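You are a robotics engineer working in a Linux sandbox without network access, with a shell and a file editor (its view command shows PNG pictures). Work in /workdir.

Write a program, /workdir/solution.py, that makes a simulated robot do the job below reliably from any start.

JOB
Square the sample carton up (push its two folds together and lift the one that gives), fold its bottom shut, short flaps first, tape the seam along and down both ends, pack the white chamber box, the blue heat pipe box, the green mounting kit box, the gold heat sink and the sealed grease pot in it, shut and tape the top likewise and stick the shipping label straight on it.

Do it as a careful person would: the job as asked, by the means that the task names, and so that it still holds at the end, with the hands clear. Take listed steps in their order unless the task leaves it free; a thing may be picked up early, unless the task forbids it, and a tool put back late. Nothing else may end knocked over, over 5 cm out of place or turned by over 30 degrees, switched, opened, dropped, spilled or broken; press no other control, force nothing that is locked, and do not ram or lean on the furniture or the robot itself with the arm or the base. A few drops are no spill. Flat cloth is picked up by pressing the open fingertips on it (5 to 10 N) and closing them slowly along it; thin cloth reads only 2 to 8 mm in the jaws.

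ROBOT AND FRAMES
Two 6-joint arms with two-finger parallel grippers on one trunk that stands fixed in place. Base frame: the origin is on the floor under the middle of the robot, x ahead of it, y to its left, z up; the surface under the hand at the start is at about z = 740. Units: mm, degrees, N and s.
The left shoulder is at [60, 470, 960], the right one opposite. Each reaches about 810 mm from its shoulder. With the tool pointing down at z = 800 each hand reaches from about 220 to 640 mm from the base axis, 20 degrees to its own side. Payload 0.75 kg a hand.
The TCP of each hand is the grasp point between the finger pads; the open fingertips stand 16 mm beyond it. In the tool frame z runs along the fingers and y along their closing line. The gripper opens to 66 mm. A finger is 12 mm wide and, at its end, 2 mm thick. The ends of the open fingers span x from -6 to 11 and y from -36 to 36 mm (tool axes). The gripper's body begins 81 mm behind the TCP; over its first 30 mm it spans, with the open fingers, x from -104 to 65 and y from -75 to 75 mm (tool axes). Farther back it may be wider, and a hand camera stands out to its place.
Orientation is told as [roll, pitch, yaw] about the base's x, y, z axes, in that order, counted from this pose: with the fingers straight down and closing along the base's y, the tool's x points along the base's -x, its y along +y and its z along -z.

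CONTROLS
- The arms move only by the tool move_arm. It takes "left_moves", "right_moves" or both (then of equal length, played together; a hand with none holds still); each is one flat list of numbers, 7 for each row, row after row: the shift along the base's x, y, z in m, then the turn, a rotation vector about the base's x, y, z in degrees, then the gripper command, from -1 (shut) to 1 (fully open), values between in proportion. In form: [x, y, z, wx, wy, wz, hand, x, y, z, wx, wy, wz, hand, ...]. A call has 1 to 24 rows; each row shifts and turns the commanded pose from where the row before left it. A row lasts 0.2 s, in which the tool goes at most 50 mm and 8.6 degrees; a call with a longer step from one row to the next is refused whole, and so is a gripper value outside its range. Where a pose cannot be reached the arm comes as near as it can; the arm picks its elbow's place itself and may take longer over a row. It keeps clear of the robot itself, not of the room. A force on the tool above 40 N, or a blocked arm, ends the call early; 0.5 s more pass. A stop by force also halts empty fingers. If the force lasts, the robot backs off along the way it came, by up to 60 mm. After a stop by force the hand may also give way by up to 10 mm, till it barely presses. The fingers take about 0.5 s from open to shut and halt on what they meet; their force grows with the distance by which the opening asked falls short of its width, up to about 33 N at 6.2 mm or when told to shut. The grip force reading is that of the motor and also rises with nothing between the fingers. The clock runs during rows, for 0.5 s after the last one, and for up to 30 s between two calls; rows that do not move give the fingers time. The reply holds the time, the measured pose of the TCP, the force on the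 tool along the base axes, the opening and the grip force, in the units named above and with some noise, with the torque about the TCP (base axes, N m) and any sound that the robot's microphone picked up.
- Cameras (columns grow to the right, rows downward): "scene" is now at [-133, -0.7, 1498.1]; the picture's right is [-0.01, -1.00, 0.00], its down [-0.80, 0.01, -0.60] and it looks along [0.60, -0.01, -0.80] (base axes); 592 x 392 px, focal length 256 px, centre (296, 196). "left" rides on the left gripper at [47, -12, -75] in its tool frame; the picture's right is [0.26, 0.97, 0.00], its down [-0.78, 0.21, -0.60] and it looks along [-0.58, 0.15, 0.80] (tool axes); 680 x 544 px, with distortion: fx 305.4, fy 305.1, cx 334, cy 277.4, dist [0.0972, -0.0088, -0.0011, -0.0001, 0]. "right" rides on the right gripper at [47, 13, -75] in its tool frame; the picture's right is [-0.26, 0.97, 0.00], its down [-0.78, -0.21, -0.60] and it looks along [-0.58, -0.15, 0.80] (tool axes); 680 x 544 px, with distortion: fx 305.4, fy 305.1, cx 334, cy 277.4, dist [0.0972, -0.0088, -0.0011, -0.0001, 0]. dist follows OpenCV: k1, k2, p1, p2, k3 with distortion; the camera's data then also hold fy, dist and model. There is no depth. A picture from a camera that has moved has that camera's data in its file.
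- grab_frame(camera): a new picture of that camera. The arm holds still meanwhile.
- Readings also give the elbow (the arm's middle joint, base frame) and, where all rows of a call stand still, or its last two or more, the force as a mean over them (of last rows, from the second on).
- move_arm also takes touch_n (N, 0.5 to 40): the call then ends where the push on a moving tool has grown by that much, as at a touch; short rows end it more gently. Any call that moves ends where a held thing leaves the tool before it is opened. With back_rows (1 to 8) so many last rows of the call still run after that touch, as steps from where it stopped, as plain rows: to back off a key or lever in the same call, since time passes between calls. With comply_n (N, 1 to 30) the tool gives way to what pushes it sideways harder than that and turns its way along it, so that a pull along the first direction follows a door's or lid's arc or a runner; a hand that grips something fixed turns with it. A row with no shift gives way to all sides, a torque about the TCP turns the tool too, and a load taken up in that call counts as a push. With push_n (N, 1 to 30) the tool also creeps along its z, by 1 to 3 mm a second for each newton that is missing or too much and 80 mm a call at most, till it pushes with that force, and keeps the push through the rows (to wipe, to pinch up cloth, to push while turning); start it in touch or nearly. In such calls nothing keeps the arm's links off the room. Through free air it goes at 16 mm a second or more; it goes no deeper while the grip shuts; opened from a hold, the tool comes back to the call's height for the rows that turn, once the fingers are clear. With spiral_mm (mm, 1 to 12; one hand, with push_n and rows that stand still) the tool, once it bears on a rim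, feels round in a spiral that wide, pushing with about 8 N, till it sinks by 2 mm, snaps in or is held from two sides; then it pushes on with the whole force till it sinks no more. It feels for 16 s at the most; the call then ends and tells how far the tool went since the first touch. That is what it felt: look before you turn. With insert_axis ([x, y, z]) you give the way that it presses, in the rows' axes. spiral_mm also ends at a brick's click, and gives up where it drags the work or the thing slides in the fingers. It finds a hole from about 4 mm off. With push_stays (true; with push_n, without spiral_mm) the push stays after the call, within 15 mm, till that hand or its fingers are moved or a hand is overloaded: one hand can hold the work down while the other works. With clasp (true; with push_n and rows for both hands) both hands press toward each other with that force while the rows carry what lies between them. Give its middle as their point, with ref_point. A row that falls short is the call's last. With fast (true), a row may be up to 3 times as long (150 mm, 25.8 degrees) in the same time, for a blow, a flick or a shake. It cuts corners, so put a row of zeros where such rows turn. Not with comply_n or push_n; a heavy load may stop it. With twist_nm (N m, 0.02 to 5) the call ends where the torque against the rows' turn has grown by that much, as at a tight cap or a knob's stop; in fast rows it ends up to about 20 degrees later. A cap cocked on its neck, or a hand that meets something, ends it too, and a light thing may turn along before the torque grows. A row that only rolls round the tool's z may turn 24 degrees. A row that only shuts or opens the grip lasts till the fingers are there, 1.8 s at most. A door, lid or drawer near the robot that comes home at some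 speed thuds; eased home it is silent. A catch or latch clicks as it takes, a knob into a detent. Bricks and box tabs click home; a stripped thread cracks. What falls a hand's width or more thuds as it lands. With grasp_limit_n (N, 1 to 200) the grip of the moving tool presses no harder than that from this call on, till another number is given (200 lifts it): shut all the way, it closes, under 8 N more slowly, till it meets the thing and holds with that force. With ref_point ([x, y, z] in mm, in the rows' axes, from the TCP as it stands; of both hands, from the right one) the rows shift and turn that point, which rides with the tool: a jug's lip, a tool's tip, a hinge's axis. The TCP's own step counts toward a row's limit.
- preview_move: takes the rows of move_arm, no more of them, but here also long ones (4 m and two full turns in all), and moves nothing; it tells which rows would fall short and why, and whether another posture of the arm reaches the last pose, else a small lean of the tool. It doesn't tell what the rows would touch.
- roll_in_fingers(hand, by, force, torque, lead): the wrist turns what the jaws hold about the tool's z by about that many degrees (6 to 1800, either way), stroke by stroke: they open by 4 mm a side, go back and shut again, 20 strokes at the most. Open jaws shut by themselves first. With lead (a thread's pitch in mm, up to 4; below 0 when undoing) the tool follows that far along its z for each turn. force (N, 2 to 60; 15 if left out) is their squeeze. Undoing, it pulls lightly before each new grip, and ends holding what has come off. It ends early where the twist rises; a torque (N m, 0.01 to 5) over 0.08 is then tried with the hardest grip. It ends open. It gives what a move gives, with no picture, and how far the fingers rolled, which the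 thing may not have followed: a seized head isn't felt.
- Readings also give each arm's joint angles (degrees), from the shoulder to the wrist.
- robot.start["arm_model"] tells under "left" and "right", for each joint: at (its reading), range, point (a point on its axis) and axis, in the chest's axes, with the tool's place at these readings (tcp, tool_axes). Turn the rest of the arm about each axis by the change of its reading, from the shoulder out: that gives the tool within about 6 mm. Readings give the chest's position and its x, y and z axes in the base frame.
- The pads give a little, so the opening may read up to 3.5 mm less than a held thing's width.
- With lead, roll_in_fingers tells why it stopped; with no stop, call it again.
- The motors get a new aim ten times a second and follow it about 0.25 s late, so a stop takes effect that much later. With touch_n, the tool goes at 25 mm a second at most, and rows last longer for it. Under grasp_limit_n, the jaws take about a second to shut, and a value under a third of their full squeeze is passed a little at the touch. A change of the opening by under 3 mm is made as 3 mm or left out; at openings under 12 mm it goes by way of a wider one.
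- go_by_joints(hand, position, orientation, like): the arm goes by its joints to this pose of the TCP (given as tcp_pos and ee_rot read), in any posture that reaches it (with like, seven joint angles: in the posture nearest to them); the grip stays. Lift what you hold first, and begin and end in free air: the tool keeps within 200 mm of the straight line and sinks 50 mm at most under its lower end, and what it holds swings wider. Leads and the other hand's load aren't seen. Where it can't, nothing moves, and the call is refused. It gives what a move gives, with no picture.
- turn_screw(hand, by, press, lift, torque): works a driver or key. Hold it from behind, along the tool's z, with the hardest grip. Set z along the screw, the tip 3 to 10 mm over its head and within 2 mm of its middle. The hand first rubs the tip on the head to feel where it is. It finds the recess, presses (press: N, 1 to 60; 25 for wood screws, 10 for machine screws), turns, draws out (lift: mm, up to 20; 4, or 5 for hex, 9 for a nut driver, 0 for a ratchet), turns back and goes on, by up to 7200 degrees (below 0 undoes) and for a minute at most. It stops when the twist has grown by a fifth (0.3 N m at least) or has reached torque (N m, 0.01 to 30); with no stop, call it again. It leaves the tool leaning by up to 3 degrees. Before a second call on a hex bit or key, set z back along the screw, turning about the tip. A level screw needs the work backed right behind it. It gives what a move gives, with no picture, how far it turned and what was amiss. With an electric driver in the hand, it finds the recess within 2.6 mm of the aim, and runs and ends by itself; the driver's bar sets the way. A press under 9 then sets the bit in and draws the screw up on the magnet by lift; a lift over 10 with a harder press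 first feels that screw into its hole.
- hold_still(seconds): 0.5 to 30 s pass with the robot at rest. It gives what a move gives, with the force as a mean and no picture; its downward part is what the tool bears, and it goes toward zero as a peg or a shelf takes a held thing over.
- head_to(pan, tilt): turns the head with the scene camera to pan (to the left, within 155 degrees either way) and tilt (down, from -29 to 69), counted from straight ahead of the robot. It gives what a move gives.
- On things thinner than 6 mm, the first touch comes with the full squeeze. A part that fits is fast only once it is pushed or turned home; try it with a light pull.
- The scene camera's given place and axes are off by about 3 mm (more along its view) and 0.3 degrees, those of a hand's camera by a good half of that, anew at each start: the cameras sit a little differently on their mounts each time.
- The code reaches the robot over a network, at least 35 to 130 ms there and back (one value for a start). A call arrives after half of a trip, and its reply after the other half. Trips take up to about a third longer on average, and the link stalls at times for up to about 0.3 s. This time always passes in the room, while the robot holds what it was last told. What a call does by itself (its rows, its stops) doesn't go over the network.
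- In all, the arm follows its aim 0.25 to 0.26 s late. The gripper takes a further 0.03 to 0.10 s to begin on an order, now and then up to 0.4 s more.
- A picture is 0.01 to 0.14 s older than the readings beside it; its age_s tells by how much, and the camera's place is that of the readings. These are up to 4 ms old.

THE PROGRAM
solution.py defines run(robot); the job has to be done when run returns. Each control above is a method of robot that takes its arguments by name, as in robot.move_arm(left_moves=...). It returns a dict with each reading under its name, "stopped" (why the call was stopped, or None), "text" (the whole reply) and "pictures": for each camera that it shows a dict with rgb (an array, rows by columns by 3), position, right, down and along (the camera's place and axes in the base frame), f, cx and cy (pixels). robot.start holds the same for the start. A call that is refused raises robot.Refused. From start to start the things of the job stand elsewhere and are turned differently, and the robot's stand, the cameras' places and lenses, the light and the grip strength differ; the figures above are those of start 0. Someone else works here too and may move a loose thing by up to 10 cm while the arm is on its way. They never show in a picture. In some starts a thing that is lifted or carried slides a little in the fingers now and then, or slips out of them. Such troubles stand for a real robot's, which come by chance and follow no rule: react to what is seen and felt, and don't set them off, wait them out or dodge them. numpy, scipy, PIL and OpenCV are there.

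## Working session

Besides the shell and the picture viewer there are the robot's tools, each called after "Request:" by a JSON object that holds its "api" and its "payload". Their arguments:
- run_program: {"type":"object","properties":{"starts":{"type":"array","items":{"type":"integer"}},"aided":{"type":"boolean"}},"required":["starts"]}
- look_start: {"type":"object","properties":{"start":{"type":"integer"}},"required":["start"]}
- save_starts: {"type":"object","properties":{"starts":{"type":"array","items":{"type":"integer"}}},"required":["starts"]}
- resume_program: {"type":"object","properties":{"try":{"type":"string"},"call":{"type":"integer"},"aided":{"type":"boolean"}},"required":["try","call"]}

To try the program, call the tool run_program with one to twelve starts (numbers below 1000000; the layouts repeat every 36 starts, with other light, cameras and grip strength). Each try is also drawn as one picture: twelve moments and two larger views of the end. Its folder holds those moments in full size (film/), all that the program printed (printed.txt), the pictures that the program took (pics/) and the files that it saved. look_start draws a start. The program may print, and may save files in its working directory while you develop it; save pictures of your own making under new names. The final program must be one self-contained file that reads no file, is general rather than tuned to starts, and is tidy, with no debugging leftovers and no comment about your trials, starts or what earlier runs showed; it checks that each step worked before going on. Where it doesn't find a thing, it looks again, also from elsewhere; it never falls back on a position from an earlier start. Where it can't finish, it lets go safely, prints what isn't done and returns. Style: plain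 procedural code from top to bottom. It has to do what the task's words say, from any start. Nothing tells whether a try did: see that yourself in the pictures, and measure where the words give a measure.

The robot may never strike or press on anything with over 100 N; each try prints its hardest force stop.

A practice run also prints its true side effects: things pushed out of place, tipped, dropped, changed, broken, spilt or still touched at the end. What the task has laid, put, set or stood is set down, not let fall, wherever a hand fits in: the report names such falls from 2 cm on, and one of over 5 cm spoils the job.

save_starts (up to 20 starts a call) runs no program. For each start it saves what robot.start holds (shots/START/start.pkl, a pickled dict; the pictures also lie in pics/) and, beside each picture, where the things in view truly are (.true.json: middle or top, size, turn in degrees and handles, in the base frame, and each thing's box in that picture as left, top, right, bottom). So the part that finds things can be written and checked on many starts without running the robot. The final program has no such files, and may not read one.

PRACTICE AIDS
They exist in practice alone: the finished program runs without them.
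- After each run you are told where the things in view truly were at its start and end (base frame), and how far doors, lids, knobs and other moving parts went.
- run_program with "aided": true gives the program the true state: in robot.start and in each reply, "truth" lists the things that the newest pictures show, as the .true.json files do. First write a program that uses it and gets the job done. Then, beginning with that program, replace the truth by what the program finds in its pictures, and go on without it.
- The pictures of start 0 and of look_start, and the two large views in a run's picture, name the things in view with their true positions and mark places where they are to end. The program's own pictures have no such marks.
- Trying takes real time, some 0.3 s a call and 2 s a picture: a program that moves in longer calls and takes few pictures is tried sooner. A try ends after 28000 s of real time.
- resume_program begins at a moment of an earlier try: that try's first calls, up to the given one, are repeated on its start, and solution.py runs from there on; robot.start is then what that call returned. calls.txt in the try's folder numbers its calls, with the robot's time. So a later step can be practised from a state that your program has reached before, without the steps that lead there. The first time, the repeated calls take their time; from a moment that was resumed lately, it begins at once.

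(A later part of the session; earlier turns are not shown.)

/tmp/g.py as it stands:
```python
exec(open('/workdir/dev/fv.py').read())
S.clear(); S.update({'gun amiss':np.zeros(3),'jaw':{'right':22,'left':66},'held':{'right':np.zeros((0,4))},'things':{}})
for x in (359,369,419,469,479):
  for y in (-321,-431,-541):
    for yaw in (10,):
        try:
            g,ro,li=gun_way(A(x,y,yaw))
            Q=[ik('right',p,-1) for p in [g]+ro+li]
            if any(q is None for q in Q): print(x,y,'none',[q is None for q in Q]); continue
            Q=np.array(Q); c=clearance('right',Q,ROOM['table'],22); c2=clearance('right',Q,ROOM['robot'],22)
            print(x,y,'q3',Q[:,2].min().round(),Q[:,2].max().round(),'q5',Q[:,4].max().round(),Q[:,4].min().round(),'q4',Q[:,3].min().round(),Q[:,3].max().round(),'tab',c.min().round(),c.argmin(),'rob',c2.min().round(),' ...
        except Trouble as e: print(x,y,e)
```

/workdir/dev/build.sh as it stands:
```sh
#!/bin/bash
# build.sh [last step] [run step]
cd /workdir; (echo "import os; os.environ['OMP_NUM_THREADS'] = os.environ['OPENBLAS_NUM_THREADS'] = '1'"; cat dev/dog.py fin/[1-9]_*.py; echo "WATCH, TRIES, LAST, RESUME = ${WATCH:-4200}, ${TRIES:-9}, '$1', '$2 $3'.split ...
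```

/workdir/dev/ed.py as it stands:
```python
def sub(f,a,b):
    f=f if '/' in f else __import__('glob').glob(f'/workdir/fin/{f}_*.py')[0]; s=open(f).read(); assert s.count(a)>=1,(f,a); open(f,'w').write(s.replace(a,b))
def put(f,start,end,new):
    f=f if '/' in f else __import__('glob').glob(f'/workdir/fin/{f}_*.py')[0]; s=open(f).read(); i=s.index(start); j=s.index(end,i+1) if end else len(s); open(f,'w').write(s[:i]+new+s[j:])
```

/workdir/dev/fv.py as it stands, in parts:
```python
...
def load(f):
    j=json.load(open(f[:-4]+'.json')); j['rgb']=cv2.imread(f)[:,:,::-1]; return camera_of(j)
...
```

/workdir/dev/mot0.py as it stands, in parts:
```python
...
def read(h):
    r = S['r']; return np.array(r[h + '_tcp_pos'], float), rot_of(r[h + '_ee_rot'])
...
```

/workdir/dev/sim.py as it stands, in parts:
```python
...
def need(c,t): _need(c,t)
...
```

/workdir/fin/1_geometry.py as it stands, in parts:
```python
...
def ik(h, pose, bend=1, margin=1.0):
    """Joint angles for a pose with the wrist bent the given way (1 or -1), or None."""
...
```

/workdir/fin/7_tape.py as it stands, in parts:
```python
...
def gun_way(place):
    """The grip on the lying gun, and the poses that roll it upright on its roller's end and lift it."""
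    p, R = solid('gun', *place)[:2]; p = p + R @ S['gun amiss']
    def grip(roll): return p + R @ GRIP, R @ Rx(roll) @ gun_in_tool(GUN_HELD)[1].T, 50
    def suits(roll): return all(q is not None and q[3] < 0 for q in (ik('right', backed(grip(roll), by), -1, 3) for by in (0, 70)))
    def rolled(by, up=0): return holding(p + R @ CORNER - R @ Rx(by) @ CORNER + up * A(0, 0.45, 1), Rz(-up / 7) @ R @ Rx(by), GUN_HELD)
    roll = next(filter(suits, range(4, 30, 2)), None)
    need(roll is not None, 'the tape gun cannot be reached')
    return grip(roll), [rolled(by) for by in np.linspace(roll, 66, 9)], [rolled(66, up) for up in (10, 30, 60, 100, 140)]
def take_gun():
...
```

```bash
cd /workdir; cat > /tmp/e2.py <<'E'
exec(open('/workdir/dev/ed.py').read())
sub('7',"""    roll = next(filter(suits, range(4, 30, 2)), None)
    need(roll is not None, 'the tape gun cannot be reached')
    return grip(roll), [rolled(by) for by in np.linspace(roll, 66, 9)], [rolled(66, up) for up in (10, 30, 60, 100, 140)]""",
"""    def lifted(by): return [rolled(by, up) for up in (10, 30, 60, 100, 140)]
    def reached(by): return all(ik('right', pose, -1) is not None for pose in [rolled(by + 1)] + lifted(by))
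    roll, most = next(filter(suits, range(4, 30, 2)), None), next(filter(reached, (66, 63, 60, 57, 54)), None)
    need(roll and most, 'the tape gun cannot be reached')
    return grip(roll), [rolled(by) for by in np.linspace(roll, most, 9)], lifted(most)""")
E
python3 /tmp/e2.py; sed -i 's/for y in (-321,-431,-541)/for y in (-331,-481,-531,-545)/; s/for x in (359,369,419,469,479)/for x in (369,419,469,485)/' /tmp/g.py; python3 /tmp/g.py; python3 - <<'E'
import json,collections
g=json.load(open('/workdir/dev/guns.json')); print(g)
E
TRIES=6 WATCH=3300 dev/build.sh
```

```text
369 -331 q3 117.0 135.0 q5 -41.0 -81.0 q4 -169.0 -112.0 tab 7.0 0 rob 77.0 step 13.0
369 -481 q3 100.0 128.0 q5 -46.0 -96.0 q4 -169.0 -131.0 tab 5.0 0 rob 78.0 step 10.0
369 -531 q3 91.0 123.0 q5 -51.0 -102.0 q4 -170.0 -136.0 tab 5.0 0 rob 78.0 step 9.0
369 -545 q3 90.0 121.0 q5 -52.0 -100.0 q4 -171.0 -139.0 tab 5.0 0 rob 78.0 step 9.0
419 -331 q3 105.0 125.0 q5 -47.0 -86.0 q4 -168.0 -111.0 tab 7.0 0 rob 122.0 step 11.0
419 -481 q3 88.0 117.0 q5 -51.0 -100.0 q4 -169.0 -128.0 tab 5.0 0 rob 123.0 step 9.0
419 -531 q3 83.0 113.0 q5 -55.0 -100.0 q4 -170.0 -135.0 tab 5.0 0 rob 123.0 step 9.0
419 -545 q3 81.0 112.0 q5 -56.0 -102.0 q4 -171.0 -136.0 tab 5.0 0 rob 123.0 step 9.0
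469 -331 q3 92.0 113.0 q5 -53.0 -90.0 q4 -170.0 -112.0 tab 7.0 0 rob 152.0 step 10.0
469 -481 q3 76.0 105.0 q5 -57.0 -103.0 q4 -169.0 -127.0 tab 5.0 0 rob 142.0 step 9.0
469 -531 q3 74.0 101.0 q5 -61.0 -100.0 q4 -170.0 -136.0 tab 5.0 0 rob 145.0 step 8.0
469 -545 q3 71.0 99.0 q5 -62.0 -102.0 q4 -171.0 -137.0 tab 5.0 0 rob 143.0 step 8.0
485 -331 q3 88.0 109.0 q5 -55.0 -92.0 q4 -170.0 -112.0 tab 7.0 0 rob 149.0 step 9.0
485 -481 q3 74.0 101.0 q5 -59.0 -102.0 q4 -169.0 -128.0 tab 5.0 0 rob 141.0 step 8.0
485 -531 q3 69.0 97.0 q5 -63.0 -102.0 q4 -170.0 -135.0 tab 5.0 0 rob 141.0 step 8.0
485 -545 the tape gun cannot be reached
{'0': [369.0, -481.0], '1': [369.0, -431.0], '2': [369.0, -531.0], '3': [469.0, -381.0], '4': [419.0, -431.0], '5': [419.0, -431.0], '6': [419.0, -331.0], '7': [369.0, -431.0], '8': [369.0, -381.0], '9': [419.0, -531.0], '10': [369.0, -481.0], '11': [419.0, -531.0], '12': [419.0, -531.0], '13': [369.0, -331.0], '14': [369.0, -481.0], '15': [369.0, -481.0], '16': [369.0, -481.0], '17': [369.0, -381.0], '18': [369.0, -431.0], '19': [419.0, -481.0], '20': [369.0, -481.0], '21': [419.0, -431.0], '22': [369.0, -381.0], '23': [369.0, -481.0], '24': [369.0, -331.0], '25': [369.0, -481.0], '26': [369.0, -331.0], '27': [369.0, -481.0], '28': [419.0, -531.0], '29': [419.0, -431.0], '30': [469.0, -431.0], '31': [419.0, -431.0], '32': [369.0, -481.0], '33': [369.0, -381.0], '34': [419.0, -531.0], '35': [419.0, -531.0]}
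```

```bash
cd /workdir; ls runs | tr '\n' ' ' | tail -c 900; echo; for d in runs/03[2-9]*; do [ -f $d/log.txt ] && grep -q DONE $d/log.txt && echo -n "$(basename $d) "; done; echo
```

```text
27_start0 027_start13 027_start15 027_start3 027_start8 027_start9 028_start3 029_start3 030_start0 030_start1 030_start13 030_start15 030_start2 030_start22 030_start3 030_start4 030_start5 030_start6 030_start8 030_start9 031_start0 032_start0 033_start0 033_start1 033_start13 033_start15 033_start2 033_start22 033_start24 033_start26 033_start5 033_start6 033_start8 033_start9 034_start0 034_start1 034_start13 034_start22 034_start26 034_start9 035_start13 036_start0 036_start1 036_start10 036_start12 036_start13 036_start14 036_start17 036_start20 036_start27 036_start31 036_start7 036_start8 037_start13 038_start1 038_start11 038_start12 038_start13 038_start16 038_start18 038_start19 038_start21 038_start23 038_start27 038_start31 038_start8 039_start1 039_start11 039_start13 039_start18 039_start19 039_start23 039_start25 039_start28 039_start29 039_start30 039_start31 039_start8 
034_start22 034_start26 034_start9 036_start0 036_start10 036_start14 036_start17 036_start20 036_start7 038_start11 038_start12 038_start16 038_start18 038_start21 038_start27 039_start1 039_start11 039_start13 039_start18 039_start19 039_start28 039_start29 039_start30 039_start8 
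```

Request:
{"api": "run_program", "payload": {"starts": [2,3,4,5,6,15,23,25,29,31,33,34], "aided": true}}

```text
start 2: the program ran to its end; ended at 1107 s after 566 calls; force stops 0; side effects: none; picture: runs/040_start2/film.png
truly, at the start (base frame, mm): sample carton middle [318.0, -130.0, 742.0], turned -57.0 degrees; white chamber box middle [319.0, 114.0, 754.0], turned 140.0 degrees; sample carton inside top [281.0, -154.0, 828.0], turned -57.0 degrees; blue heat pipe box middle [414.0, 178.0, 753.0], turned -87.0 degrees; green mounting kit box middle [494.0, 111.0, 755.0], turned -108.0 degrees; gold heat sink middle [540.0, 198.0, 755.0], turned 7.0 degrees; sealed grease pot middle [543.0, -77.0, 757.0], turned -175.0 degrees; shipping label middle [592.0, -489.0, 815.0], turned -91.0 degrees; sample carton back wall middle [412.0, -271.0, 752.0], turned to 178.0 degrees (shut 90.0, open 0.0); sample carton back bottom flap middle [333.0, -323.0, 752.0], turned to 0.0 degrees (shut 90.0, open 0.0); sample carton left top flap middle [374.0, -51.0, 749.0], turned to 0.0 degrees (shut 90.0, open 0.0); sample carton back top flap middle [490.0, -220.0, 752.0], turned to 0.0 degrees (shut 90.0, open 0.0); sample carton left wall middle [299.0, -100.0, 749.0], turned to 2.0 degrees (shut 90.0, open 0.0); sample carton front top flap middle [397.0, -78.0, 742.0], turned to 0.0 degrees (shut 90.0, open 0.0); red tape gun middle [369.0, -531.0, 769.0], turned 10.0 degrees; sample carton left bottom flap middle [224.0, -150.0, 749.0], turned to 0.0 degrees (shut 90.0, open 0.0)
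truly, at the end (base frame, mm): sample carton middle [320.0, -80.0, 792.0], turned 161.0 degrees; shipping label middle [334.0, -38.0, 845.0], turned -110.0 degrees; red tape gun middle [375.0, -537.0, 769.0], turned 12.0 degrees; sample carton front top flap middle [334.0, -40.0, 843.0], turned to 90.2 degrees (shut 90.0, open 0.0); sample carton back top flap middle [359.0, 44.0, 843.0], turned to 89.9 degrees (shut 90.0, open 0.0); sample carton back wall middle [373.0, 85.0, 792.0], turned to 91.6 degrees (shut 90.0, open 0.0); sample carton right top flap middle [273.0, 29.0, 839.0], turned to 89.9 degrees (shut 90.0, open 0.0); label feeder middle [614.0, -490.0, 777.0], turned -89.0 degrees; sample carton left top flap middle [420.0, -25.0, 839.0], turned to 89.9 degrees (shut 90.0, open 0.0); sample carton right wall middle [232.0, 43.0, 792.0], turned to 88.4 degrees (shut 90.0, open 0.0); sample carton left wall middle [462.0, -38.0, 792.0], turned to 88.4 degrees (shut 90.0, open 0.0)
truly, parts that move: sample carton back wall turns from 90 (shut) to 0 (open) degrees: 178 at the start, 45 to 178 on the way, 91.6 at the end; sample carton back bottom flap turns from 90 (shut) to 0 (open) degrees: 0 at the start, 0 to 90.4 on the way, 90 at the end; sample carton left top flap turns from 90 (shut) to 0 (open) degrees: 0 at the start, 0 to 113.8 on the way, 89.9 at the end; sample carton back top flap turns from 90 (shut) to 0 (open) degrees: 0 at the start, -82.4 to 90.3 on the way, 89.9 at the end; sample carton left wall turns from 90 (shut) to 0 (open) degrees: 2 at the start, 2 to 135 on the way, 88.4 at the end; sample carton front top flap turns from 90 (shut) to 0 (open) degrees: 0 at the start, -83.9 to 90.7 on the way, 90.2 at the end; sample carton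 left bottom flap turns from 90 (shut) to 0 (open) degrees: 0 at the start, 0 to 150.5 on the way, 89.7 at the end; sample carton front bottom flap turns from 90 (shut) to 0 (open) degrees: 0 at the start, 0 to 90.3 on the way, 90 at the end

start 3: the program ran to its end; ended at 886 s after 462 calls; force stops 2, the hardest at 40 N; side effects: none; picture: runs/040_start3/film.png
truly, at the start (base frame, mm): sample carton middle [392.0, 21.0, 742.0], turned -77.0 degrees; white chamber box middle [340.0, 269.0, 754.0], turned -87.0 degrees; sample carton inside top [348.0, 11.0, 828.0], turned -77.0 degrees; blue heat pipe box middle [562.0, 331.0, 753.0], turned 173.0 degrees; green mounting kit box middle [344.0, 384.0, 755.0], turned 21.0 degrees; gold heat sink middle [592.0, 235.0, 755.0], turned 132.0 degrees; sealed grease pot middle [492.0, 418.0, 757.0], turned 88.0 degrees; shipping label middle [738.0, -257.0, 815.0], turned -119.0 degrees; sample carton left bottom flap middle [296.0, 35.0, 749.0], turned to 0.0 degrees (shut 90.0, open 0.0); sample carton front bottom flap middle [301.0, -1.0, 742.0], turned to 0.0 degrees (shut 90.0, open 0.0); sample carton back bottom flap middle [340.0, -166.0, 752.0], turned to 0.0 degrees (shut 90.0, open 0.0); sample carton left wall middle [384.0, 56.0, 749.0], turned to 2.0 degrees (shut 90.0, open 0.0); sample carton left top flap middle [471.0, 77.0, 749.0], turned to 0.0 degrees (shut 90.0, open 0.0); sample carton back wall middle [431.0, -144.0, 752.0], turned to 178.0 degrees (shut 90.0, open 0.0); sample carton front top flap middle [483.0, 43.0, 742.0], turned to 0.0 degrees (shut 90.0, open 0.0); sample carton back top flap middle [523.0, -122.0, 752.0], turned to 0.0 degrees (shut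 90.0, open 0.0)
truly, at the end (base frame, mm): sample carton middle [334.0, -70.0, 792.0], turned 159.0 degrees; shipping label middle [347.0, -28.0, 845.0], turned -110.0 degrees; red tape gun middle [477.0, -377.0, 769.0], turned 11.0 degrees; sample carton back top flap middle [379.0, 52.0, 843.0], turned to 90.0 degrees (shut 90.0, open 0.0); sample carton right top flap middle [290.0, 39.0, 839.0], turned to 89.9 degrees (shut 90.0, open 0.0); sample carton front top flap middle [349.0, -30.0, 843.0], turned to 90.2 degrees (shut 90.0, open 0.0); sample carton right wall middle [250.0, 54.0, 792.0], turned to 89.6 degrees (shut 90.0, open 0.0); sample carton left top flap middle [437.0, -17.0, 839.0], turned to 89.9 degrees (shut 90.0, open 0.0)
truly, parts that move: sample carton left bottom flap turns from 90 (shut) to 0 (open) degrees: 0 at the start, 0 to 153 on the way, 89.7 at the end; sample carton front bottom flap turns from 90 (shut) to 0 (open) degrees: 0 at the start, -1.5 to 90.3 on the way, 90 at the end; sample carton back bottom flap turns from 90 (shut) to 0 (open) degrees: 0 at the start, -1.5 to 90.3 on the way, 90 at the end; sample carton left wall turns from 90 (shut) to 0 (open) degrees: 2 at the start, 2 to 135 on the way, 89.6 at the end; sample carton left top flap turns from 90 (shut) to 0 (open) degrees: 0 at the start, 0 to 111.3 on the way, 89.9 at the end; sample carton back wall turns from 90 (shut) to 0 (open) degrees: 178 at the start, 45 to 178 on the way, 90.4 at the end; sample carton front top flap turns from 90 (shut) to 0 (open) degrees: 0 at the start, -79.5 to 90.3 on the way, 90.2 at the end; sample carton back top flap turns from 90 (shut) to 0 (open) degrees: 0 at the start, -78 to 90.3 on the way, 90 at the end

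start 4: the program ran to its end; ended at 1139 s after 544 calls; force stops 0; side effects: none; picture: runs/040_start4/film.png
truly, at the start (base frame, mm): sample carton middle [405.0, -27.0, 742.0], turned -67.0 degrees; white chamber box middle [278.0, 203.0, 754.0], turned -97.0 degrees; sample carton inside top [364.0, -45.0, 828.0], turned -67.0 degrees; blue heat pipe box middle [546.0, 368.0, 753.0], turned 73.0 degrees; green mounting kit box middle [628.0, 135.0, 755.0], turned 37.0 degrees; gold heat sink middle [486.0, 213.0, 755.0], turned 54.0 degrees; sealed grease pot middle [462.0, 424.0, 757.0], turned -77.0 degrees; shipping label middle [639.0, -388.0, 815.0], turned -83.0 degrees; sample carton front bottom flap middle [319.0, -64.0, 742.0], turned to 0.0 degrees (shut 90.0, open 0.0); sample carton back bottom flap middle [386.0, -220.0, 752.0], turned to 0.0 degrees (shut 90.0, open 0.0); sample carton left bottom flap middle [308.0, -30.0, 749.0], turned to 0.0 degrees (shut 90.0, open 0.0); sample carton back wall middle [472.0, -183.0, 752.0], turned to 178.0 degrees (shut 90.0, open 0.0); sample carton left wall middle [391.0, 5.0, 749.0], turned to 2.0 degrees (shut 90.0, open 0.0); sample carton left top flap middle [473.0, 41.0, 749.0], turned to 0.0 degrees (shut 90.0, open 0.0); sample carton front top flap middle [491.0, 10.0, 742.0], turned to 0.0 degrees (shut 90.0, open 0.0); sample carton back top flap middle [558.0, -145.0, 752.0], turned to 0.0 degrees (shut 90.0, open 0.0)
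truly, at the end (base frame, mm): sample carton middle [318.0, -79.0, 792.0], turned 159.0 degrees; shipping label middle [325.0, -33.0, 845.0], turned 73.0 degrees; red tape gun middle [428.0, -430.0, 769.0], turned 10.0 degrees; sample carton front top flap middle [333.0, -39.0, 843.0], turned to 90.1 degrees (shut 90.0, open 0.0); sample carton back top flap middle [366.0, 42.0, 843.0], turned to 89.7 degrees (shut 90.0, open 0.0); sample carton back wall middle [382.0, 82.0, 792.0], turned to 89.4 degrees (shut 90.0, open 0.0); sample carton right top flap middle [276.0, 29.0, 839.0], turned to 89.9 degrees (shut 90.0, open 0.0); sample carton left top flap middle [424.0, -26.0, 839.0], turned to 89.9 degrees (shut 90.0, open 0.0); sample carton right wall middle [236.0, 45.0, 792.0], turned to 90.6 degrees (shut 90.0, open 0.0); label feeder middle [664.0, -384.0, 777.0], turned -83.0 degrees; sample carton left wall middle [464.0, -42.0, 792.0], turned to 90.6 degrees (shut 90.0, open 0.0)
truly, parts that move: sample carton front bottom flap turns from 90 (shut) to 0 (open) degrees: 0 at the start, -1.5 to 90.3 on the way, 90 at the end; sample carton back bottom flap turns from 90 (shut) to 0 (open) degrees: 0 at the start, -1.5 to 90.3 on the way, 90 at the end; sample carton left bottom flap turns from 90 (shut) to 0 (open) degrees: 0 at the start, 0 to 152.8 on the way, 89.7 at the end; sample carton back wall turns from 90 (shut) to 0 (open) degrees: 178 at the start, 45 to 178 on the way, 89.4 at the end; sample carton left wall turns from 90 (shut) to 0 (open) degrees: 2 at the start, 2 to 135 on the way, 90.6 at the end; sample carton left top flap turns from 90 (shut) to 0 (open) degrees: 0 at the start, -0.2 to 113.6 on the way, 89.9 at the end; sample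 carton front top flap turns from 90 (shut) to 0 (open) degrees: 0 at the start, -83.6 to 90.3 on the way, 90.1 at the end; sample carton back top flap turns from 90 (shut) to 0 (open) degrees: 0 at the start, -80.5 to 90.3 on the way, 89.7 at the end

start 5: the program ran to its end; ended at 1076 s after 548 calls; force stops 2, the hardest at 40 N; side effects: none; picture: runs/040_start5/film.png
truly, at the start (base frame, mm): sample carton middle [378.0, -3.0, 742.0], turned -97.0 degrees; white chamber box middle [585.0, 276.0, 754.0], turned 0.0 degrees; sample carton inside top [333.0, 2.0, 828.0], turned -97.0 degrees; blue heat pipe box middle [400.0, 239.0, 753.0], turned -105.0 degrees; green mounting kit box middle [621.0, 49.0, 755.0], turned 150.0 degrees; gold heat sink middle [302.0, 273.0, 755.0], turned -34.0 degrees; sealed grease pot middle [591.0, 162.0, 757.0], turned -23.0 degrees; shipping label middle [623.0, -363.0, 815.0], turned -89.0 degrees; sample carton back wall middle [358.0, -172.0, 752.0], turned to 178.0 degrees (shut 90.0, open 0.0); sample carton back bottom flap middle [264.0, -161.0, 752.0], turned to 0.0 degrees (shut 90.0, open 0.0); sample carton front bottom flap middle [284.0, 8.0, 742.0], turned to 0.0 degrees (shut 90.0, open 0.0); sample carton back top flap middle [451.0, -183.0, 752.0], turned to 0.0 degrees (shut 90.0, open 0.0); sample carton left wall middle [382.0, 32.0, 749.0], turned to 2.0 degrees (shut 90.0, open 0.0); sample carton left bottom flap middle [292.0, 42.0, 749.0], turned to 0.0 degrees (shut 90.0, open 0.0); sample carton front top flap middle [471.0, -14.0, 742.0], turned to 0.0 degrees (shut 90.0, open 0.0); sample carton left top flap middle [471.0, 21.0, 749.0], turned to 0.0 degrees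 (shut 90.0, open 0.0)
truly, at the end (base frame, mm): sample carton middle [336.0, -76.0, 792.0], turned 164.0 degrees; shipping label middle [340.0, -29.0, 845.0], turned 72.0 degrees; red tape gun middle [426.0, -430.0, 769.0], turned 9.0 degrees; sample carton back top flap middle [367.0, 51.0, 843.0], turned to 89.9 degrees (shut 90.0, open 0.0); sample carton back wall middle [379.0, 93.0, 792.0], turned to 92.0 degrees (shut 90.0, open 0.0); sample carton front top flap middle [348.0, -34.0, 843.0], turned to 90.1 degrees (shut 90.0, open 0.0); sample carton right top flap middle [282.0, 32.0, 839.0], turned to 89.8 degrees (shut 90.0, open 0.0); sample carton left top flap middle [432.0, -15.0, 839.0], turned to 89.8 degrees (shut 90.0, open 0.0); label feeder middle [649.0, -362.0, 777.0], turned -88.0 degrees; sample carton right wall middle [240.0, 43.0, 792.0], turned to 88.0 degrees (shut 90.0, open 0.0)
truly, parts that move: sample carton back wall turns from 90 (shut) to 0 (open) degrees: 178 at the start, 45 to 178 on the way, 92 at the end; sample carton back bottom flap turns from 90 (shut) to 0 (open) degrees: 0 at the start, 0 to 90.3 on the way, 90 at the end; sample carton front bottom flap turns from 90 (shut) to 0 (open) degrees: 0 at the start, 0 to 90.3 on the way, 89.7 at the end; sample carton back top flap turns from 90 (shut) to 0 (open) degrees: 0 at the start, -79.7 to 90.3 on the way, 89.9 at the end; sample carton left wall turns from 90 (shut) to 0 (open) degrees: 2 at the start, 2 to 135 on the way, 88 at the end; sample carton left bottom flap turns from 90 (shut) to 0 (open) degrees: 0 at the start, 0 to 153 on the way, 89.7 at the end; sample carton front top flap turns from 90 (shut) to 0 (open) degrees: 0 at the start, -92.9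 to 90.2 on the way, 90.1 at the end; sample carton left top flap turns from 90 (shut) to 0 (open) degrees: 0 at the start, 0 to 112.9 on the way, 89.8 at the end

start 6: the program ran to its end; ended at 951 s after 483 calls; force stops 0; side effects: none; picture: runs/040_start6/film.png
truly, at the start (base frame, mm): sample carton middle [352.0, 67.0, 742.0], turned -85.0 degrees; white chamber box middle [349.0, 436.0, 754.0], turned -101.0 degrees; sample carton inside top [307.0, 63.0, 828.0], turned -85.0 degrees; blue heat pipe box middle [506.0, 393.0, 753.0], turned -85.0 degrees; green mounting kit box middle [576.0, 222.0, 755.0], turned -55.0 degrees; gold heat sink middle [353.0, 296.0, 755.0], turned 146.0 degrees; sealed grease pot middle [584.0, 417.0, 757.0], turned -97.0 degrees; shipping label middle [711.0, -179.0, 815.0], turned -90.0 degrees; sample carton back bottom flap middle [272.0, -110.0, 752.0], turned to 0.0 degrees (shut 90.0, open 0.0); sample carton back wall middle [365.0, -103.0, 752.0], turned to 178.0 degrees (shut 90.0, open 0.0); sample carton front bottom flap middle [258.0, 59.0, 742.0], turned to 0.0 degrees (shut 90.0, open 0.0); sample carton left bottom flap middle [259.0, 95.0, 749.0], turned to 0.0 degrees (shut 90.0, open 0.0); sample carton left wall middle [349.0, 102.0, 749.0], turned to 2.0 degrees (shut 90.0, open 0.0); sample carton left top flap middle [438.0, 109.0, 749.0], turned to 0.0 degrees (shut 90.0, open 0.0); sample carton back top flap middle [459.0, -95.0, 752.0], turned to 0.0 degrees (shut 90.0, open 0.0); sample carton front top flap middle [445.0, 74.0, 742.0], turned to 0.0 degrees (shut 90.0, open 0.0)
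truly, at the end (base frame, mm): sample carton middle [314.0, -71.0, 792.0], turned 161.0 degrees; shipping label middle [331.0, -26.0, 846.0], turned 72.0 degrees; red tape gun middle [428.0, -329.0, 769.0], turned 8.0 degrees; sample carton back top flap middle [356.0, 52.0, 843.0], turned to 90.0 degrees (shut 90.0, open 0.0); sample carton back wall middle [370.0, 93.0, 792.0], turned to 90.0 degrees (shut 90.0, open 0.0); sample carton front top flap middle [328.0, -30.0, 843.0], turned to 89.6 degrees (shut 90.0, open 0.0); sample carton right top flap middle [268.0, 37.0, 839.0], turned to 89.7 degrees (shut 90.0, open 0.0); sample carton left top flap middle [417.0, -14.0, 839.0], turned to 89.7 degrees (shut 90.0, open 0.0); sample carton right wall middle [227.0, 51.0, 792.0], turned to 90.0 degrees (shut 90.0, open 0.0)
truly, parts that move: sample carton back bottom flap turns from 90 (shut) to 0 (open) degrees: 0 at the start, 0 to 90.3 on the way, 90 at the end; sample carton back wall turns from 90 (shut) to 0 (open) degrees: 178 at the start, 45 to 178 on the way, 90 at the end; sample carton front bottom flap turns from 90 (shut) to 0 (open) degrees: 0 at the start, 0 to 90.3 on the way, 90 at the end; sample carton left bottom flap turns from 90 (shut) to 0 (open) degrees: 0 at the start, 0 to 152.9 on the way, 89.7 at the end; sample carton left wall turns from 90 (shut) to 0 (open) degrees: 2 at the start, 2 to 135 on the way, 90 at the end; sample carton left top flap turns from 90 (shut) to 0 (open) degrees: 0 at the start, -0.2 to 109.2 on the way, 89.7 at the end; sample carton back top flap turns from 90 (shut) to 0 (open) degrees: 0 at the start, -78.8 to 90.3 on the way, 90 at the end; sample carton front top flap turns from 90 (shut) to 0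 (open) degrees: 0 at the start, -80.1 to 89.6 on the way, 89.6 at the end

start 15: the program ran to its end; ended at 993 s after 504 calls; force stops 2, the hardest at 40 N; side effects: none; picture: runs/040_start15/film.png
truly, at the start (base frame, mm): sample carton middle [351.0, -90.0, 742.0], turned -103.0 degrees; white chamber box middle [357.0, 391.0, 754.0], turned -50.0 degrees; sample carton inside top [307.0, -81.0, 828.0], turned -103.0 degrees; blue heat pipe box middle [557.0, 95.0, 753.0], turned -22.0 degrees; green mounting kit box middle [594.0, -91.0, 755.0], turned -165.0 degrees; gold heat sink middle [259.0, 134.0, 755.0], turned -72.0 degrees; sealed grease pot middle [443.0, 251.0, 757.0], turned 143.0 degrees; shipping label middle [588.0, -405.0, 815.0], turned -88.0 degrees; sample carton back top flap middle [405.0, -277.0, 752.0], turned to 0.0 degrees (shut 90.0, open 0.0); sample carton back wall middle [313.0, -256.0, 752.0], turned to 178.0 degrees (shut 90.0, open 0.0); sample carton front top flap middle [442.0, -111.0, 742.0], turned to 0.0 degrees (shut 90.0, open 0.0); sample carton left top flap middle [446.0, -76.0, 749.0], turned to 0.0 degrees (shut 90.0, open 0.0); sample carton left wall middle [359.0, -56.0, 749.0], turned to 2.0 degrees (shut 90.0, open 0.0); sample carton back bottom flap middle [222.0, -236.0, 752.0], turned to 0.0 degrees (shut 90.0, open 0.0); sample carton left bottom flap middle [271.0, -36.0, 749.0], turned to 0.0 degrees (shut 90.0, open 0.0); sample carton front bottom flap middle [259.0, -70.0, 742.0], turned to 0.0 degrees (shut 90.0, open 0.0)
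truly, at the end (base frame, mm): sample carton middle [329.0, -76.0, 792.0], turned 163.0 degrees; shipping label middle [341.0, -35.0, 845.0], turned 75.0 degrees; red tape gun middle [378.0, -481.0, 769.0], turned 9.0 degrees; sample carton back top flap middle [361.0, 51.0, 843.0], turned to 90.0 degrees (shut 90.0, open 0.0); sample carton back wall middle [374.0, 92.0, 792.0], turned to 92.0 degrees (shut 90.0, open 0.0); sample carton front top flap middle [342.0, -34.0, 843.0], turned to 90.2 degrees (shut 90.0, open 0.0); label feeder middle [613.0, -403.0, 777.0], turned -87.0 degrees; sample carton right top flap middle [277.0, 32.0, 839.0], turned to 89.9 degrees (shut 90.0, open 0.0); sample carton left top flap middle [426.0, -16.0, 839.0], turned to 89.9 degrees (shut 90.0, open 0.0); sample carton right wall middle [235.0, 43.0, 792.0], turned to 88.0 degrees (shut 90.0, open 0.0)
truly, parts that move: sample carton back top flap turns from 90 (shut) to 0 (open) degrees: 0 at the start, -79.4 to 90.3 on the way, 90 at the end; sample carton back wall turns from 90 (shut) to 0 (open) degrees: 178 at the start, 45 to 178 on the way, 92 at the end; sample carton front top flap turns from 90 (shut) to 0 (open) degrees: 0 at the start, -78.3 to 90.3 on the way, 90.2 at the end; sample carton left top flap turns from 90 (shut) to 0 (open) degrees: 0 at the start, -0.2 to 111.8 on the way, 89.9 at the end; sample carton left wall turns from 90 (shut) to 0 (open) degrees: 2 at the start, 2 to 135 on the way, 88 at the end; sample carton back bottom flap turns from 90 (shut) to 0 (open) degrees: 0 at the start, 0 to 90.3 on the way, 90 at the end; sample carton left bottom flap turns from 90 (shut) to 0 (open) degrees: 0 at the start, 0 to 154.4 on the way, 89.7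 at the end; sample carton front bottom flap turns from 90 (shut) to 0 (open) degrees: 0 at the start, 0 to 90.3 on the way, 90 at the end

start 23: the program ran to its end; ended at 1214 s after 591 calls; force stops 0; side effects: none; picture: runs/040_start23/film.png
truly, at the start (base frame, mm): sample carton middle [270.0, -41.0, 742.0], turned -85.0 degrees; white chamber box middle [308.0, 220.0, 754.0], turned 164.0 degrees; sample carton inside top [226.0, -45.0, 828.0], turned -85.0 degrees; blue heat pipe box middle [404.0, 196.0, 753.0], turned -90.0 degrees; green mounting kit box middle [497.0, 121.0, 755.0], turned -89.0 degrees; gold heat sink middle [586.0, 60.0, 755.0], turned 7.0 degrees; sealed grease pot middle [345.0, 347.0, 757.0], turned -103.0 degrees; shipping label middle [613.0, -393.0, 815.0], turned -67.0 degrees; sample carton back wall middle [286.0, -210.0, 752.0], turned to 178.0 degrees (shut 90.0, open 0.0); sample carton back top flap middle [379.0, -202.0, 752.0], turned to 0.0 degrees (shut 90.0, open 0.0); sample carton front top flap middle [364.0, -33.0, 742.0], turned to 0.0 degrees (shut 90.0, open 0.0); sample carton left wall middle [267.0, -6.0, 749.0], turned to 2.0 degrees (shut 90.0, open 0.0); sample carton left top flap middle [357.0, 2.0, 749.0], turned to 0.0 degrees (shut 90.0, open 0.0); sample carton back bottom flap middle [192.0, -219.0, 752.0], turned to 0.0 degrees (shut 90.0, open 0.0); sample carton left bottom flap middle [177.0, -14.0, 749.0], turned to 0.0 degrees (shut 90.0, open 0.0); red tape gun middle [369.0, -481.0, 769.0], turned 10.0 degrees
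truly, at the end (base frame, mm): sample carton middle [330.0, -90.0, 792.0], turned 161.0 degrees; shipping label middle [362.0, -78.0, 845.0], turned 71.0 degrees; red tape gun middle [373.0, -484.0, 769.0], turned 10.0 degrees; sample carton front top flap middle [344.0, -49.0, 843.0], turned to 90.0 degrees (shut 90.0, open 0.0); sample carton back wall middle [383.0, 75.0, 792.0], turned to 91.1 degrees (shut 90.0, open 0.0); sample carton back top flap middle [369.0, 35.0, 843.0], turned to 89.8 degrees (shut 90.0, open 0.0); sample carton left top flap middle [431.0, -33.0, 839.0], turned to 89.7 degrees (shut 90.0, open 0.0); sample carton right top flap middle [282.0, 19.0, 839.0], turned to 89.7 degrees (shut 90.0, open 0.0); label feeder middle [638.0, -383.0, 777.0], turned -68.0 degrees; sample carton right wall middle [241.0, 32.0, 792.0], turned to 88.9 degrees (shut 90.0, open 0.0)
truly, parts that move: sample carton back wall turns from 90 (shut) to 0 (open) degrees: 178 at the start, 45 to 178 on the way, 91.1 at the end; sample carton back top flap turns from 90 (shut) to 0 (open) degrees: 0 at the start, -77.6 to 90.3 on the way, 89.8 at the end; sample carton front top flap turns from 90 (shut) to 0 (open) degrees: 0 at the start, -80.6 to 90 on the way, 90 at the end; sample carton left wall turns from 90 (shut) to 0 (open) degrees: 2 at the start, 2 to 135 on the way, 88.9 at the end; sample carton left top flap turns from 90 (shut) to 0 (open) degrees: 0 at the start, -0.1 to 106.2 on the way, 89.7 at the end; sample carton back bottom flap turns from 90 (shut) to 0 (open) degrees: 0 at the start, 0 to 90.3 on the way, 89.9 at the end; sample carton left bottom flap turns from 90 (shut) to 0 (open) degrees: 0 at the start, 0 to 154.8 on the way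, 89.7 at the end; sample carton front bottom flap turns from 90 (shut) to 0 (open) degrees: 0 at the start, 0 to 89.8 on the way, 89.8 at the end

start 25: the program ran to its end; ended at 1056 s after 542 calls; force stops 0; side effects: none; picture: runs/040_start25/film.png
truly, at the start (base frame, mm): sample carton middle [357.0, -49.0, 742.0], turned -77.0 degrees; white chamber box middle [245.0, 153.0, 754.0], turned -60.0 degrees; sample carton inside top [313.0, -59.0, 828.0], turned -77.0 degrees; blue heat pipe box middle [386.0, 191.0, 753.0], turned -79.0 degrees; green mounting kit box middle [441.0, 367.0, 755.0], turned -111.0 degrees; gold heat sink middle [529.0, 247.0, 755.0], turned -137.0 degrees; sealed grease pot middle [298.0, 366.0, 757.0], turned -26.0 degrees; shipping label middle [637.0, -409.0, 815.0], turned -114.0 degrees; sample carton front bottom flap middle [265.0, -69.0, 742.0], turned to 0.0 degrees (shut 90.0, open 0.0); sample carton left wall middle [349.0, -15.0, 749.0], turned to 2.0 degrees (shut 90.0, open 0.0); sample carton left bottom flap middle [261.0, -34.0, 749.0], turned to 0.0 degrees (shut 90.0, open 0.0); sample carton back wall middle [394.0, -215.0, 752.0], turned to 178.0 degrees (shut 90.0, open 0.0); sample carton back bottom flap middle [302.0, -235.0, 752.0], turned to 0.0 degrees (shut 90.0, open 0.0); sample carton front top flap middle [448.0, -28.0, 742.0], turned to 0.0 degrees (shut 90.0, open 0.0); sample carton left top flap middle [437.0, 5.0, 749.0], turned to 0.0 degrees (shut 90.0, open 0.0); sample carton back top flap middle [485.0, -194.0, 752.0], turned to 0.0 degrees (shut 90.0, open 0.0)
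truly, at the end (base frame, mm): sample carton middle [299.0, -72.0, 792.0], turned 158.0 degrees; shipping label middle [322.0, -32.0, 845.0], turned 70.0 degrees; red tape gun middle [372.0, -474.0, 769.0], turned 11.0 degrees; sample carton back top flap middle [347.0, 49.0, 843.0], turned to 90.0 degrees (shut 90.0, open 0.0); sample carton back wall middle [363.0, 90.0, 792.0], turned to 90.0 degrees (shut 90.0, open 0.0); sample carton front top flap middle [315.0, -32.0, 843.0], turned to 90.1 degrees (shut 90.0, open 0.0); sample carton right top flap middle [258.0, 38.0, 839.0], turned to 89.8 degrees (shut 90.0, open 0.0); sample carton left top flap middle [404.0, -20.0, 839.0], turned to 89.8 degrees (shut 90.0, open 0.0); sample carton right wall middle [218.0, 54.0, 792.0], turned to 90.0 degrees (shut 90.0, open 0.0)
truly, parts that move: sample carton front bottom flap turns from 90 (shut) to 0 (open) degrees: 0 at the start, 0 to 90.3 on the way, 90 at the end; sample carton left wall turns from 90 (shut) to 0 (open) degrees: 2 at the start, 2 to 135 on the way, 90 at the end; sample carton left bottom flap turns from 90 (shut) to 0 (open) degrees: 0 at the start, 0 to 153.1 on the way, 89.7 at the end; sample carton back wall turns from 90 (shut) to 0 (open) degrees: 178 at the start, 45 to 178 on the way, 90 at the end; sample carton back bottom flap turns from 90 (shut) to 0 (open) degrees: 0 at the start, 0 to 90.4 on the way, 90 at the end; sample carton front top flap turns from 90 (shut) to 0 (open) degrees: 0 at the start, -83.2 to 90.3 on the way, 90.1 at the end; sample carton left top flap turns from 90 (shut) to 0 (open) degrees: 0 at the start, -0.1 to 111.6 on the way, 89.8 at the end; sample carton back top flap turns from 90 (shut) to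 0 (open) degrees: 0 at the start, -83.1 to 90.3 on the way, 90 at the end

start 29: the program ran to its end; ended at 1220 s after 596 calls; force stops 0; side effects: none; picture: runs/040_start29/film.png
truly, at the start (base frame, mm): sample carton middle [443.0, -29.0, 742.0], turned -109.0 degrees; white chamber box middle [259.0, 234.0, 754.0], turned 89.0 degrees; sample carton inside top [401.0, -14.0, 828.0], turned -109.0 degrees; blue heat pipe box middle [448.0, 327.0, 753.0], turned 91.0 degrees; green mounting kit box middle [386.0, 188.0, 755.0], turned -92.0 degrees; gold heat sink middle [603.0, 193.0, 755.0], turned 49.0 degrees; sealed grease pot middle [607.0, 305.0, 757.0], turned 137.0 degrees; shipping label middle [680.0, -353.0, 815.0], turned -73.0 degrees; sample carton front bottom flap middle [354.0, 2.0, 742.0], turned to 0.0 degrees (shut 90.0, open 0.0); sample carton left bottom flap middle [370.0, 34.0, 749.0], turned to 0.0 degrees (shut 90.0, open 0.0); sample carton back bottom flap middle [298.0, -158.0, 752.0], turned to 0.0 degrees (shut 90.0, open 0.0); sample carton left wall middle [454.0, 4.0, 749.0], turned to 2.0 degrees (shut 90.0, open 0.0); sample carton back wall middle [386.0, -189.0, 752.0], turned to 178.0 degrees (shut 90.0, open 0.0); sample carton front top flap middle [531.0, -60.0, 742.0], turned to 0.0 degrees (shut 90.0, open 0.0); sample carton left top flap middle [539.0, -26.0, 749.0], turned to 0.0 degrees (shut 90.0, open 0.0); sample carton back top flap middle [475.0, -220.0, 752.0], turned to 0.0 degrees (shut 90.0, open 0.0)
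truly, at the end (base frame, mm): sample carton middle [310.0, -69.0, 792.0], turned 160.0 degrees; shipping label middle [679.0, -359.0, 816.0], turned -73.0 degrees; red tape gun middle [423.0, -435.0, 769.0], turned 9.0 degrees; sample carton back top flap middle [350.0, 55.0, 843.0], turned to 89.8 degrees (shut 90.0, open 0.0); sample carton back wall middle [365.0, 96.0, 792.0], turned to 91.5 degrees (shut 90.0, open 0.0); sample carton right top flap middle [264.0, 41.0, 839.0], turned to 89.8 degrees (shut 90.0, open 0.0); sample carton front top flap middle [325.0, -28.0, 843.0], turned to 90.1 degrees (shut 90.0, open 0.0); sample carton right wall middle [223.0, 55.0, 792.0], turned to 88.5 degrees (shut 90.0, open 0.0); sample carton left top flap middle [411.0, -14.0, 839.0], turned to 89.8 degrees (shut 90.0, open 0.0)
truly, parts that move: sample carton front bottom flap turns from 90 (shut) to 0 (open) degrees: 0 at the start, -0.5 to 90.3 on the way, 90 at the end; sample carton left bottom flap turns from 90 (shut) to 0 (open) degrees: 0 at the start, 0 to 155.2 on the way, 89.7 at the end; sample carton back bottom flap turns from 90 (shut) to 0 (open) degrees: 0 at the start, -0.4 to 90.4 on the way, 90 at the end; sample carton left wall turns from 90 (shut) to 0 (open) degrees: 2 at the start, 2 to 135 on the way, 88.5 at the end; sample carton back wall turns from 90 (shut) to 0 (open) degrees: 178 at the start, 45 to 178 on the way, 91.5 at the end; sample carton front top flap turns from 90 (shut) to 0 (open) degrees: 0 at the start, -80 to 90.2 on the way, 90.1 at the end; sample carton left top flap turns from 90 (shut) to 0 (open) degrees: 0 at the start, -0.1 to 107.3 on the way, 89.8 at the end; sample carton back top flap turns from 90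 (shut) to 0 (open) degrees: 0 at the start, -80.3 to 90.3 on the way, 89.8 at the end

start 31: the program ran to its end; ended at 1165 s after 575 calls; force stops 0; side effects: none; picture: runs/040_start31/film.png
truly, at the start (base frame, mm): sample carton middle [426.0, -18.0, 742.0], turned -71.0 degrees; white chamber box middle [301.0, 366.0, 754.0], turned -18.0 degrees; sample carton inside top [384.0, -33.0, 828.0], turned -71.0 degrees; blue heat pipe box middle [416.0, 228.0, 753.0], turned -119.0 degrees; green mounting kit box middle [645.0, 105.0, 755.0], turned 88.0 degrees; gold heat sink middle [286.0, 244.0, 755.0], turned 153.0 degrees; sealed grease pot middle [453.0, 395.0, 757.0], turned 91.0 degrees; shipping label middle [701.0, -358.0, 815.0], turned -53.0 degrees; sample carton front bottom flap middle [338.0, -49.0, 742.0], turned to 0.0 degrees (shut 90.0, open 0.0); sample carton left bottom flap middle [330.0, -14.0, 749.0], turned to 0.0 degrees (shut 90.0, open 0.0); sample carton back bottom flap middle [393.0, -210.0, 752.0], turned to 0.0 degrees (shut 90.0, open 0.0); sample carton left wall middle [415.0, 15.0, 749.0], turned to 2.0 degrees (shut 90.0, open 0.0); sample carton back wall middle [482.0, -179.0, 752.0], turned to 178.0 degrees (shut 90.0, open 0.0); sample carton left top flap middle [500.0, 44.0, 749.0], turned to 0.0 degrees (shut 90.0, open 0.0); sample carton front top flap middle [515.0, 12.0, 742.0], turned to 0.0 degrees (shut 90.0, open 0.0); sample carton back top flap middle [570.0, -149.0, 752.0], turned to 0.0 degrees (shut 90.0, open 0.0)
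truly, at the end (base frame, mm): sample carton middle [322.0, -82.0, 792.0], turned 164.0 degrees; shipping label middle [729.0, -353.0, 815.0], turned -81.0 degrees; red tape gun middle [424.0, -432.0, 769.0], turned 11.0 degrees; sample carton back wall middle [366.0, 86.0, 792.0], turned to 92.0 degrees (shut 90.0, open 0.0); sample carton back top flap middle [353.0, 44.0, 843.0], turned to 89.8 degrees (shut 90.0, open 0.0); sample carton front top flap middle [334.0, -41.0, 843.0], turned to 90.1 degrees (shut 90.0, open 0.0); sample carton right top flap middle [269.0, 25.0, 839.0], turned to 89.8 degrees (shut 90.0, open 0.0); sample carton left top flap middle [419.0, -22.0, 839.0], turned to 89.8 degrees (shut 90.0, open 0.0); sample carton right wall middle [227.0, 36.0, 792.0], turned to 88.0 degrees (shut 90.0, open 0.0)
truly, parts that move: sample carton front bottom flap turns from 90 (shut) to 0 (open) degrees: 0 at the start, 0 to 89.8 on the way, 89.8 at the end; sample carton left bottom flap turns from 90 (shut) to 0 (open) degrees: 0 at the start, 0 to 154.3 on the way, 89.7 at the end; sample carton back bottom flap turns from 90 (shut) to 0 (open) degrees: 0 at the start, -0.5 to 90.3 on the way, 89.7 at the end; sample carton left wall turns from 90 (shut) to 0 (open) degrees: 2 at the start, 2 to 135 on the way, 88 at the end; sample carton back wall turns from 90 (shut) to 0 (open) degrees: 178 at the start, 45 to 178 on the way, 92 at the end; sample carton left top flap turns from 90 (shut) to 0 (open) degrees: 0 at the start, -0.1 to 112.4 on the way, 89.8 at the end; sample carton front top flap turns from 90 (shut) to 0 (open) degrees: 0 at the start, -87.2 to 90.1 on the way, 90.1 at the end; sample carton back top flap turns from 90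 (shut) to 0 (open) degrees: 0 at the start, -81.4 to 90.3 on the way, 89.8 at the end

start 33: the program ran to its end; ended at 994 s after 505 calls; force stops 0; side effects: none; picture: runs/040_start33/film.png
truly, at the start (base frame, mm): sample carton middle [347.0, 40.0, 742.0], turned -93.0 degrees; white chamber box middle [335.0, 447.0, 754.0], turned 18.0 degrees; sample carton inside top [303.0, 42.0, 828.0], turned -93.0 degrees; blue heat pipe box middle [522.0, 189.0, 753.0], turned 171.0 degrees; green mounting kit box middle [558.0, 64.0, 755.0], turned 112.0 degrees; gold heat sink middle [349.0, 338.0, 755.0], turned -115.0 degrees; sealed grease pot middle [513.0, 296.0, 757.0], turned -178.0 degrees; shipping label middle [570.0, -295.0, 815.0], turned -90.0 degrees; sample carton back wall middle [337.0, -130.0, 752.0], turned to 178.0 degrees (shut 90.0, open 0.0); sample carton back top flap middle [431.0, -135.0, 752.0], turned to 0.0 degrees (shut 90.0, open 0.0); sample carton back bottom flap middle [244.0, -125.0, 752.0], turned to 0.0 degrees (shut 90.0, open 0.0); sample carton left wall middle [349.0, 75.0, 749.0], turned to 2.0 degrees (shut 90.0, open 0.0); sample carton front top flap middle [441.0, 34.0, 742.0], turned to 0.0 degrees (shut 90.0, open 0.0); sample carton front bottom flap middle [253.0, 45.0, 742.0], turned to 0.0 degrees (shut 90.0, open 0.0); sample carton left top flap middle [439.0, 69.0, 749.0], turned to 0.0 degrees (shut 90.0, open 0.0); sample carton left bottom flap middle [259.0, 80.0, 749.0], turned to 0.0 degrees (shut 90.0, open 0.0)
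truly, at the end (base frame, mm): sample carton middle [309.0, -77.0, 792.0], turned 161.0 degrees; shipping label middle [324.0, -35.0, 846.0], turned 71.0 degrees; red tape gun middle [378.0, -379.0, 769.0], turned 10.0 degrees; sample carton back top flap middle [346.0, 48.0, 843.0], turned to 90.0 degrees (shut 90.0, open 0.0); sample carton back wall middle [361.0, 89.0, 792.0], turned to 92.1 degrees (shut 90.0, open 0.0); sample carton front top flap middle [323.0, -36.0, 844.0], turned to 89.1 degrees (shut 90.0, open 0.0); label feeder middle [596.0, -295.0, 777.0], turned -90.0 degrees; sample carton right top flap middle [261.0, 33.0, 839.0], turned to 89.7 degrees (shut 90.0, open 0.0); sample carton left top flap middle [408.0, -22.0, 839.0], turned to 89.7 degrees (shut 90.0, open 0.0); sample carton right wall middle [220.0, 46.0, 792.0], turned to 87.9 degrees (shut 90.0, open 0.0)
truly, parts that move: sample carton back wall turns from 90 (shut) to 0 (open) degrees: 178 at the start, 45 to 178 on the way, 92.1 at the end; sample carton back top flap turns from 90 (shut) to 0 (open) degrees: 0 at the start, -82 to 90.3 on the way, 90 at the end; sample carton back bottom flap turns from 90 (shut) to 0 (open) degrees: 0 at the start, 0 to 90.4 on the way, 90 at the end; sample carton left wall turns from 90 (shut) to 0 (open) degrees: 2 at the start, 2 to 135 on the way, 87.9 at the end; sample carton front top flap turns from 90 (shut) to 0 (open) degrees: 0 at the start, -82.6 to 89.2 on the way, 89.1 at the end; sample carton front bottom flap turns from 90 (shut) to 0 (open) degrees: 0 at the start, 0 to 90 on the way, 90 at the end; sample carton left top flap turns from 90 (shut) to 0 (open) degrees: 0 at the start, 0 to 111.5 on the way, 89.7 at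 the end; sample carton left bottom flap turns from 90 (shut) to 0 (open) degrees: 0 at the start, 0 to 154.7 on the way, 89.7 at the end

start 34: the program ran to its end; ended at 963 s after 495 calls; force stops 1, the hardest at 40 N; side effects: none; picture: runs/040_start34/film.png
truly, at the start (base frame, mm): sample carton middle [444.0, -112.0, 742.0], turned -121.0 degrees; white chamber box middle [281.0, 117.0, 754.0], turned -79.0 degrees; sample carton inside top [406.0, -89.0, 828.0], turned -121.0 degrees; blue heat pipe box middle [600.0, 247.0, 753.0], turned -80.0 degrees; green mounting kit box middle [593.0, 100.0, 755.0], turned 157.0 degrees; gold heat sink middle [454.0, 98.0, 755.0], turned -100.0 degrees; sealed grease pot middle [414.0, 243.0, 757.0], turned 110.0 degrees; shipping label middle [703.0, -439.0, 815.0], turned -94.0 degrees; sample carton back bottom flap middle [275.0, -208.0, 752.0], turned to 0.0 degrees (shut 90.0, open 0.0); sample carton front bottom flap middle [364.0, -63.0, 742.0], turned to 0.0 degrees (shut 90.0, open 0.0); sample carton left bottom flap middle [386.0, -35.0, 749.0], turned to 0.0 degrees (shut 90.0, open 0.0); sample carton back wall middle [355.0, -257.0, 752.0], turned to 178.0 degrees (shut 90.0, open 0.0); sample carton left wall middle [462.0, -82.0, 749.0], turned to 2.0 degrees (shut 90.0, open 0.0); sample carton back top flap middle [436.0, -306.0, 752.0], turned to 0.0 degrees (shut 90.0, open 0.0); sample carton front top flap middle [524.0, -161.0, 742.0], turned to 0.0 degrees (shut 90.0, open 0.0); sample carton left top flap middle [539.0, -129.0, 749.0], turned to 0.0 degrees (shut 90.0, open 0.0)
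truly, at the end (base frame, mm): sample carton middle [331.0, -82.0, 792.0], turned 162.0 degrees; shipping label middle [340.0, -35.0, 846.0], turned 72.0 degrees; red tape gun middle [424.0, -526.0, 769.0], turned 9.0 degrees; sample carton front top flap middle [344.0, -41.0, 844.0], turned to 89.2 degrees (shut 90.0, open 0.0); sample carton back top flap middle [366.0, 44.0, 843.0], turned to 90.0 degrees (shut 90.0, open 0.0); sample carton back wall middle [379.0, 85.0, 792.0], turned to 92.0 degrees (shut 90.0, open 0.0); sample carton right top flap middle [280.0, 27.0, 839.0], turned to 89.7 degrees (shut 90.0, open 0.0); sample carton left top flap middle [430.0, -24.0, 839.0], turned to 89.7 degrees (shut 90.0, open 0.0); sample carton right wall middle [239.0, 39.0, 792.0], turned to 88.0 degrees (shut 90.0, open 0.0)
truly, parts that move: sample carton back bottom flap turns from 90 (shut) to 0 (open) degrees: 0 at the start, 0 to 90.3 on the way, 90 at the end; sample carton front bottom flap turns from 90 (shut) to 0 (open) degrees: 0 at the start, 0 to 90.3 on the way, 90 at the end; sample carton left bottom flap turns from 90 (shut) to 0 (open) degrees: 0 at the start, 0 to 149.6 on the way, 89.7 at the end; sample carton back wall turns from 90 (shut) to 0 (open) degrees: 178 at the start, 45 to 178 on the way, 92 at the end; sample carton left wall turns from 90 (shut) to 0 (open) degrees: 2 at the start, 2 to 135 on the way, 88 at the end; sample carton back top flap turns from 90 (shut) to 0 (open) degrees: 0 at the start, -79.1 to 90.3 on the way, 90 at the end; sample carton front top flap turns from 90 (shut) to 0 (open) degrees: 0 at the start, -81.7 to 89.4 on the way, 89.2 at the end; sample carton left top flap turns from 90 (shut) to 0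 (open) degrees: 0 at the start, 0 to 110.2 on the way, 89.7 at the end
```

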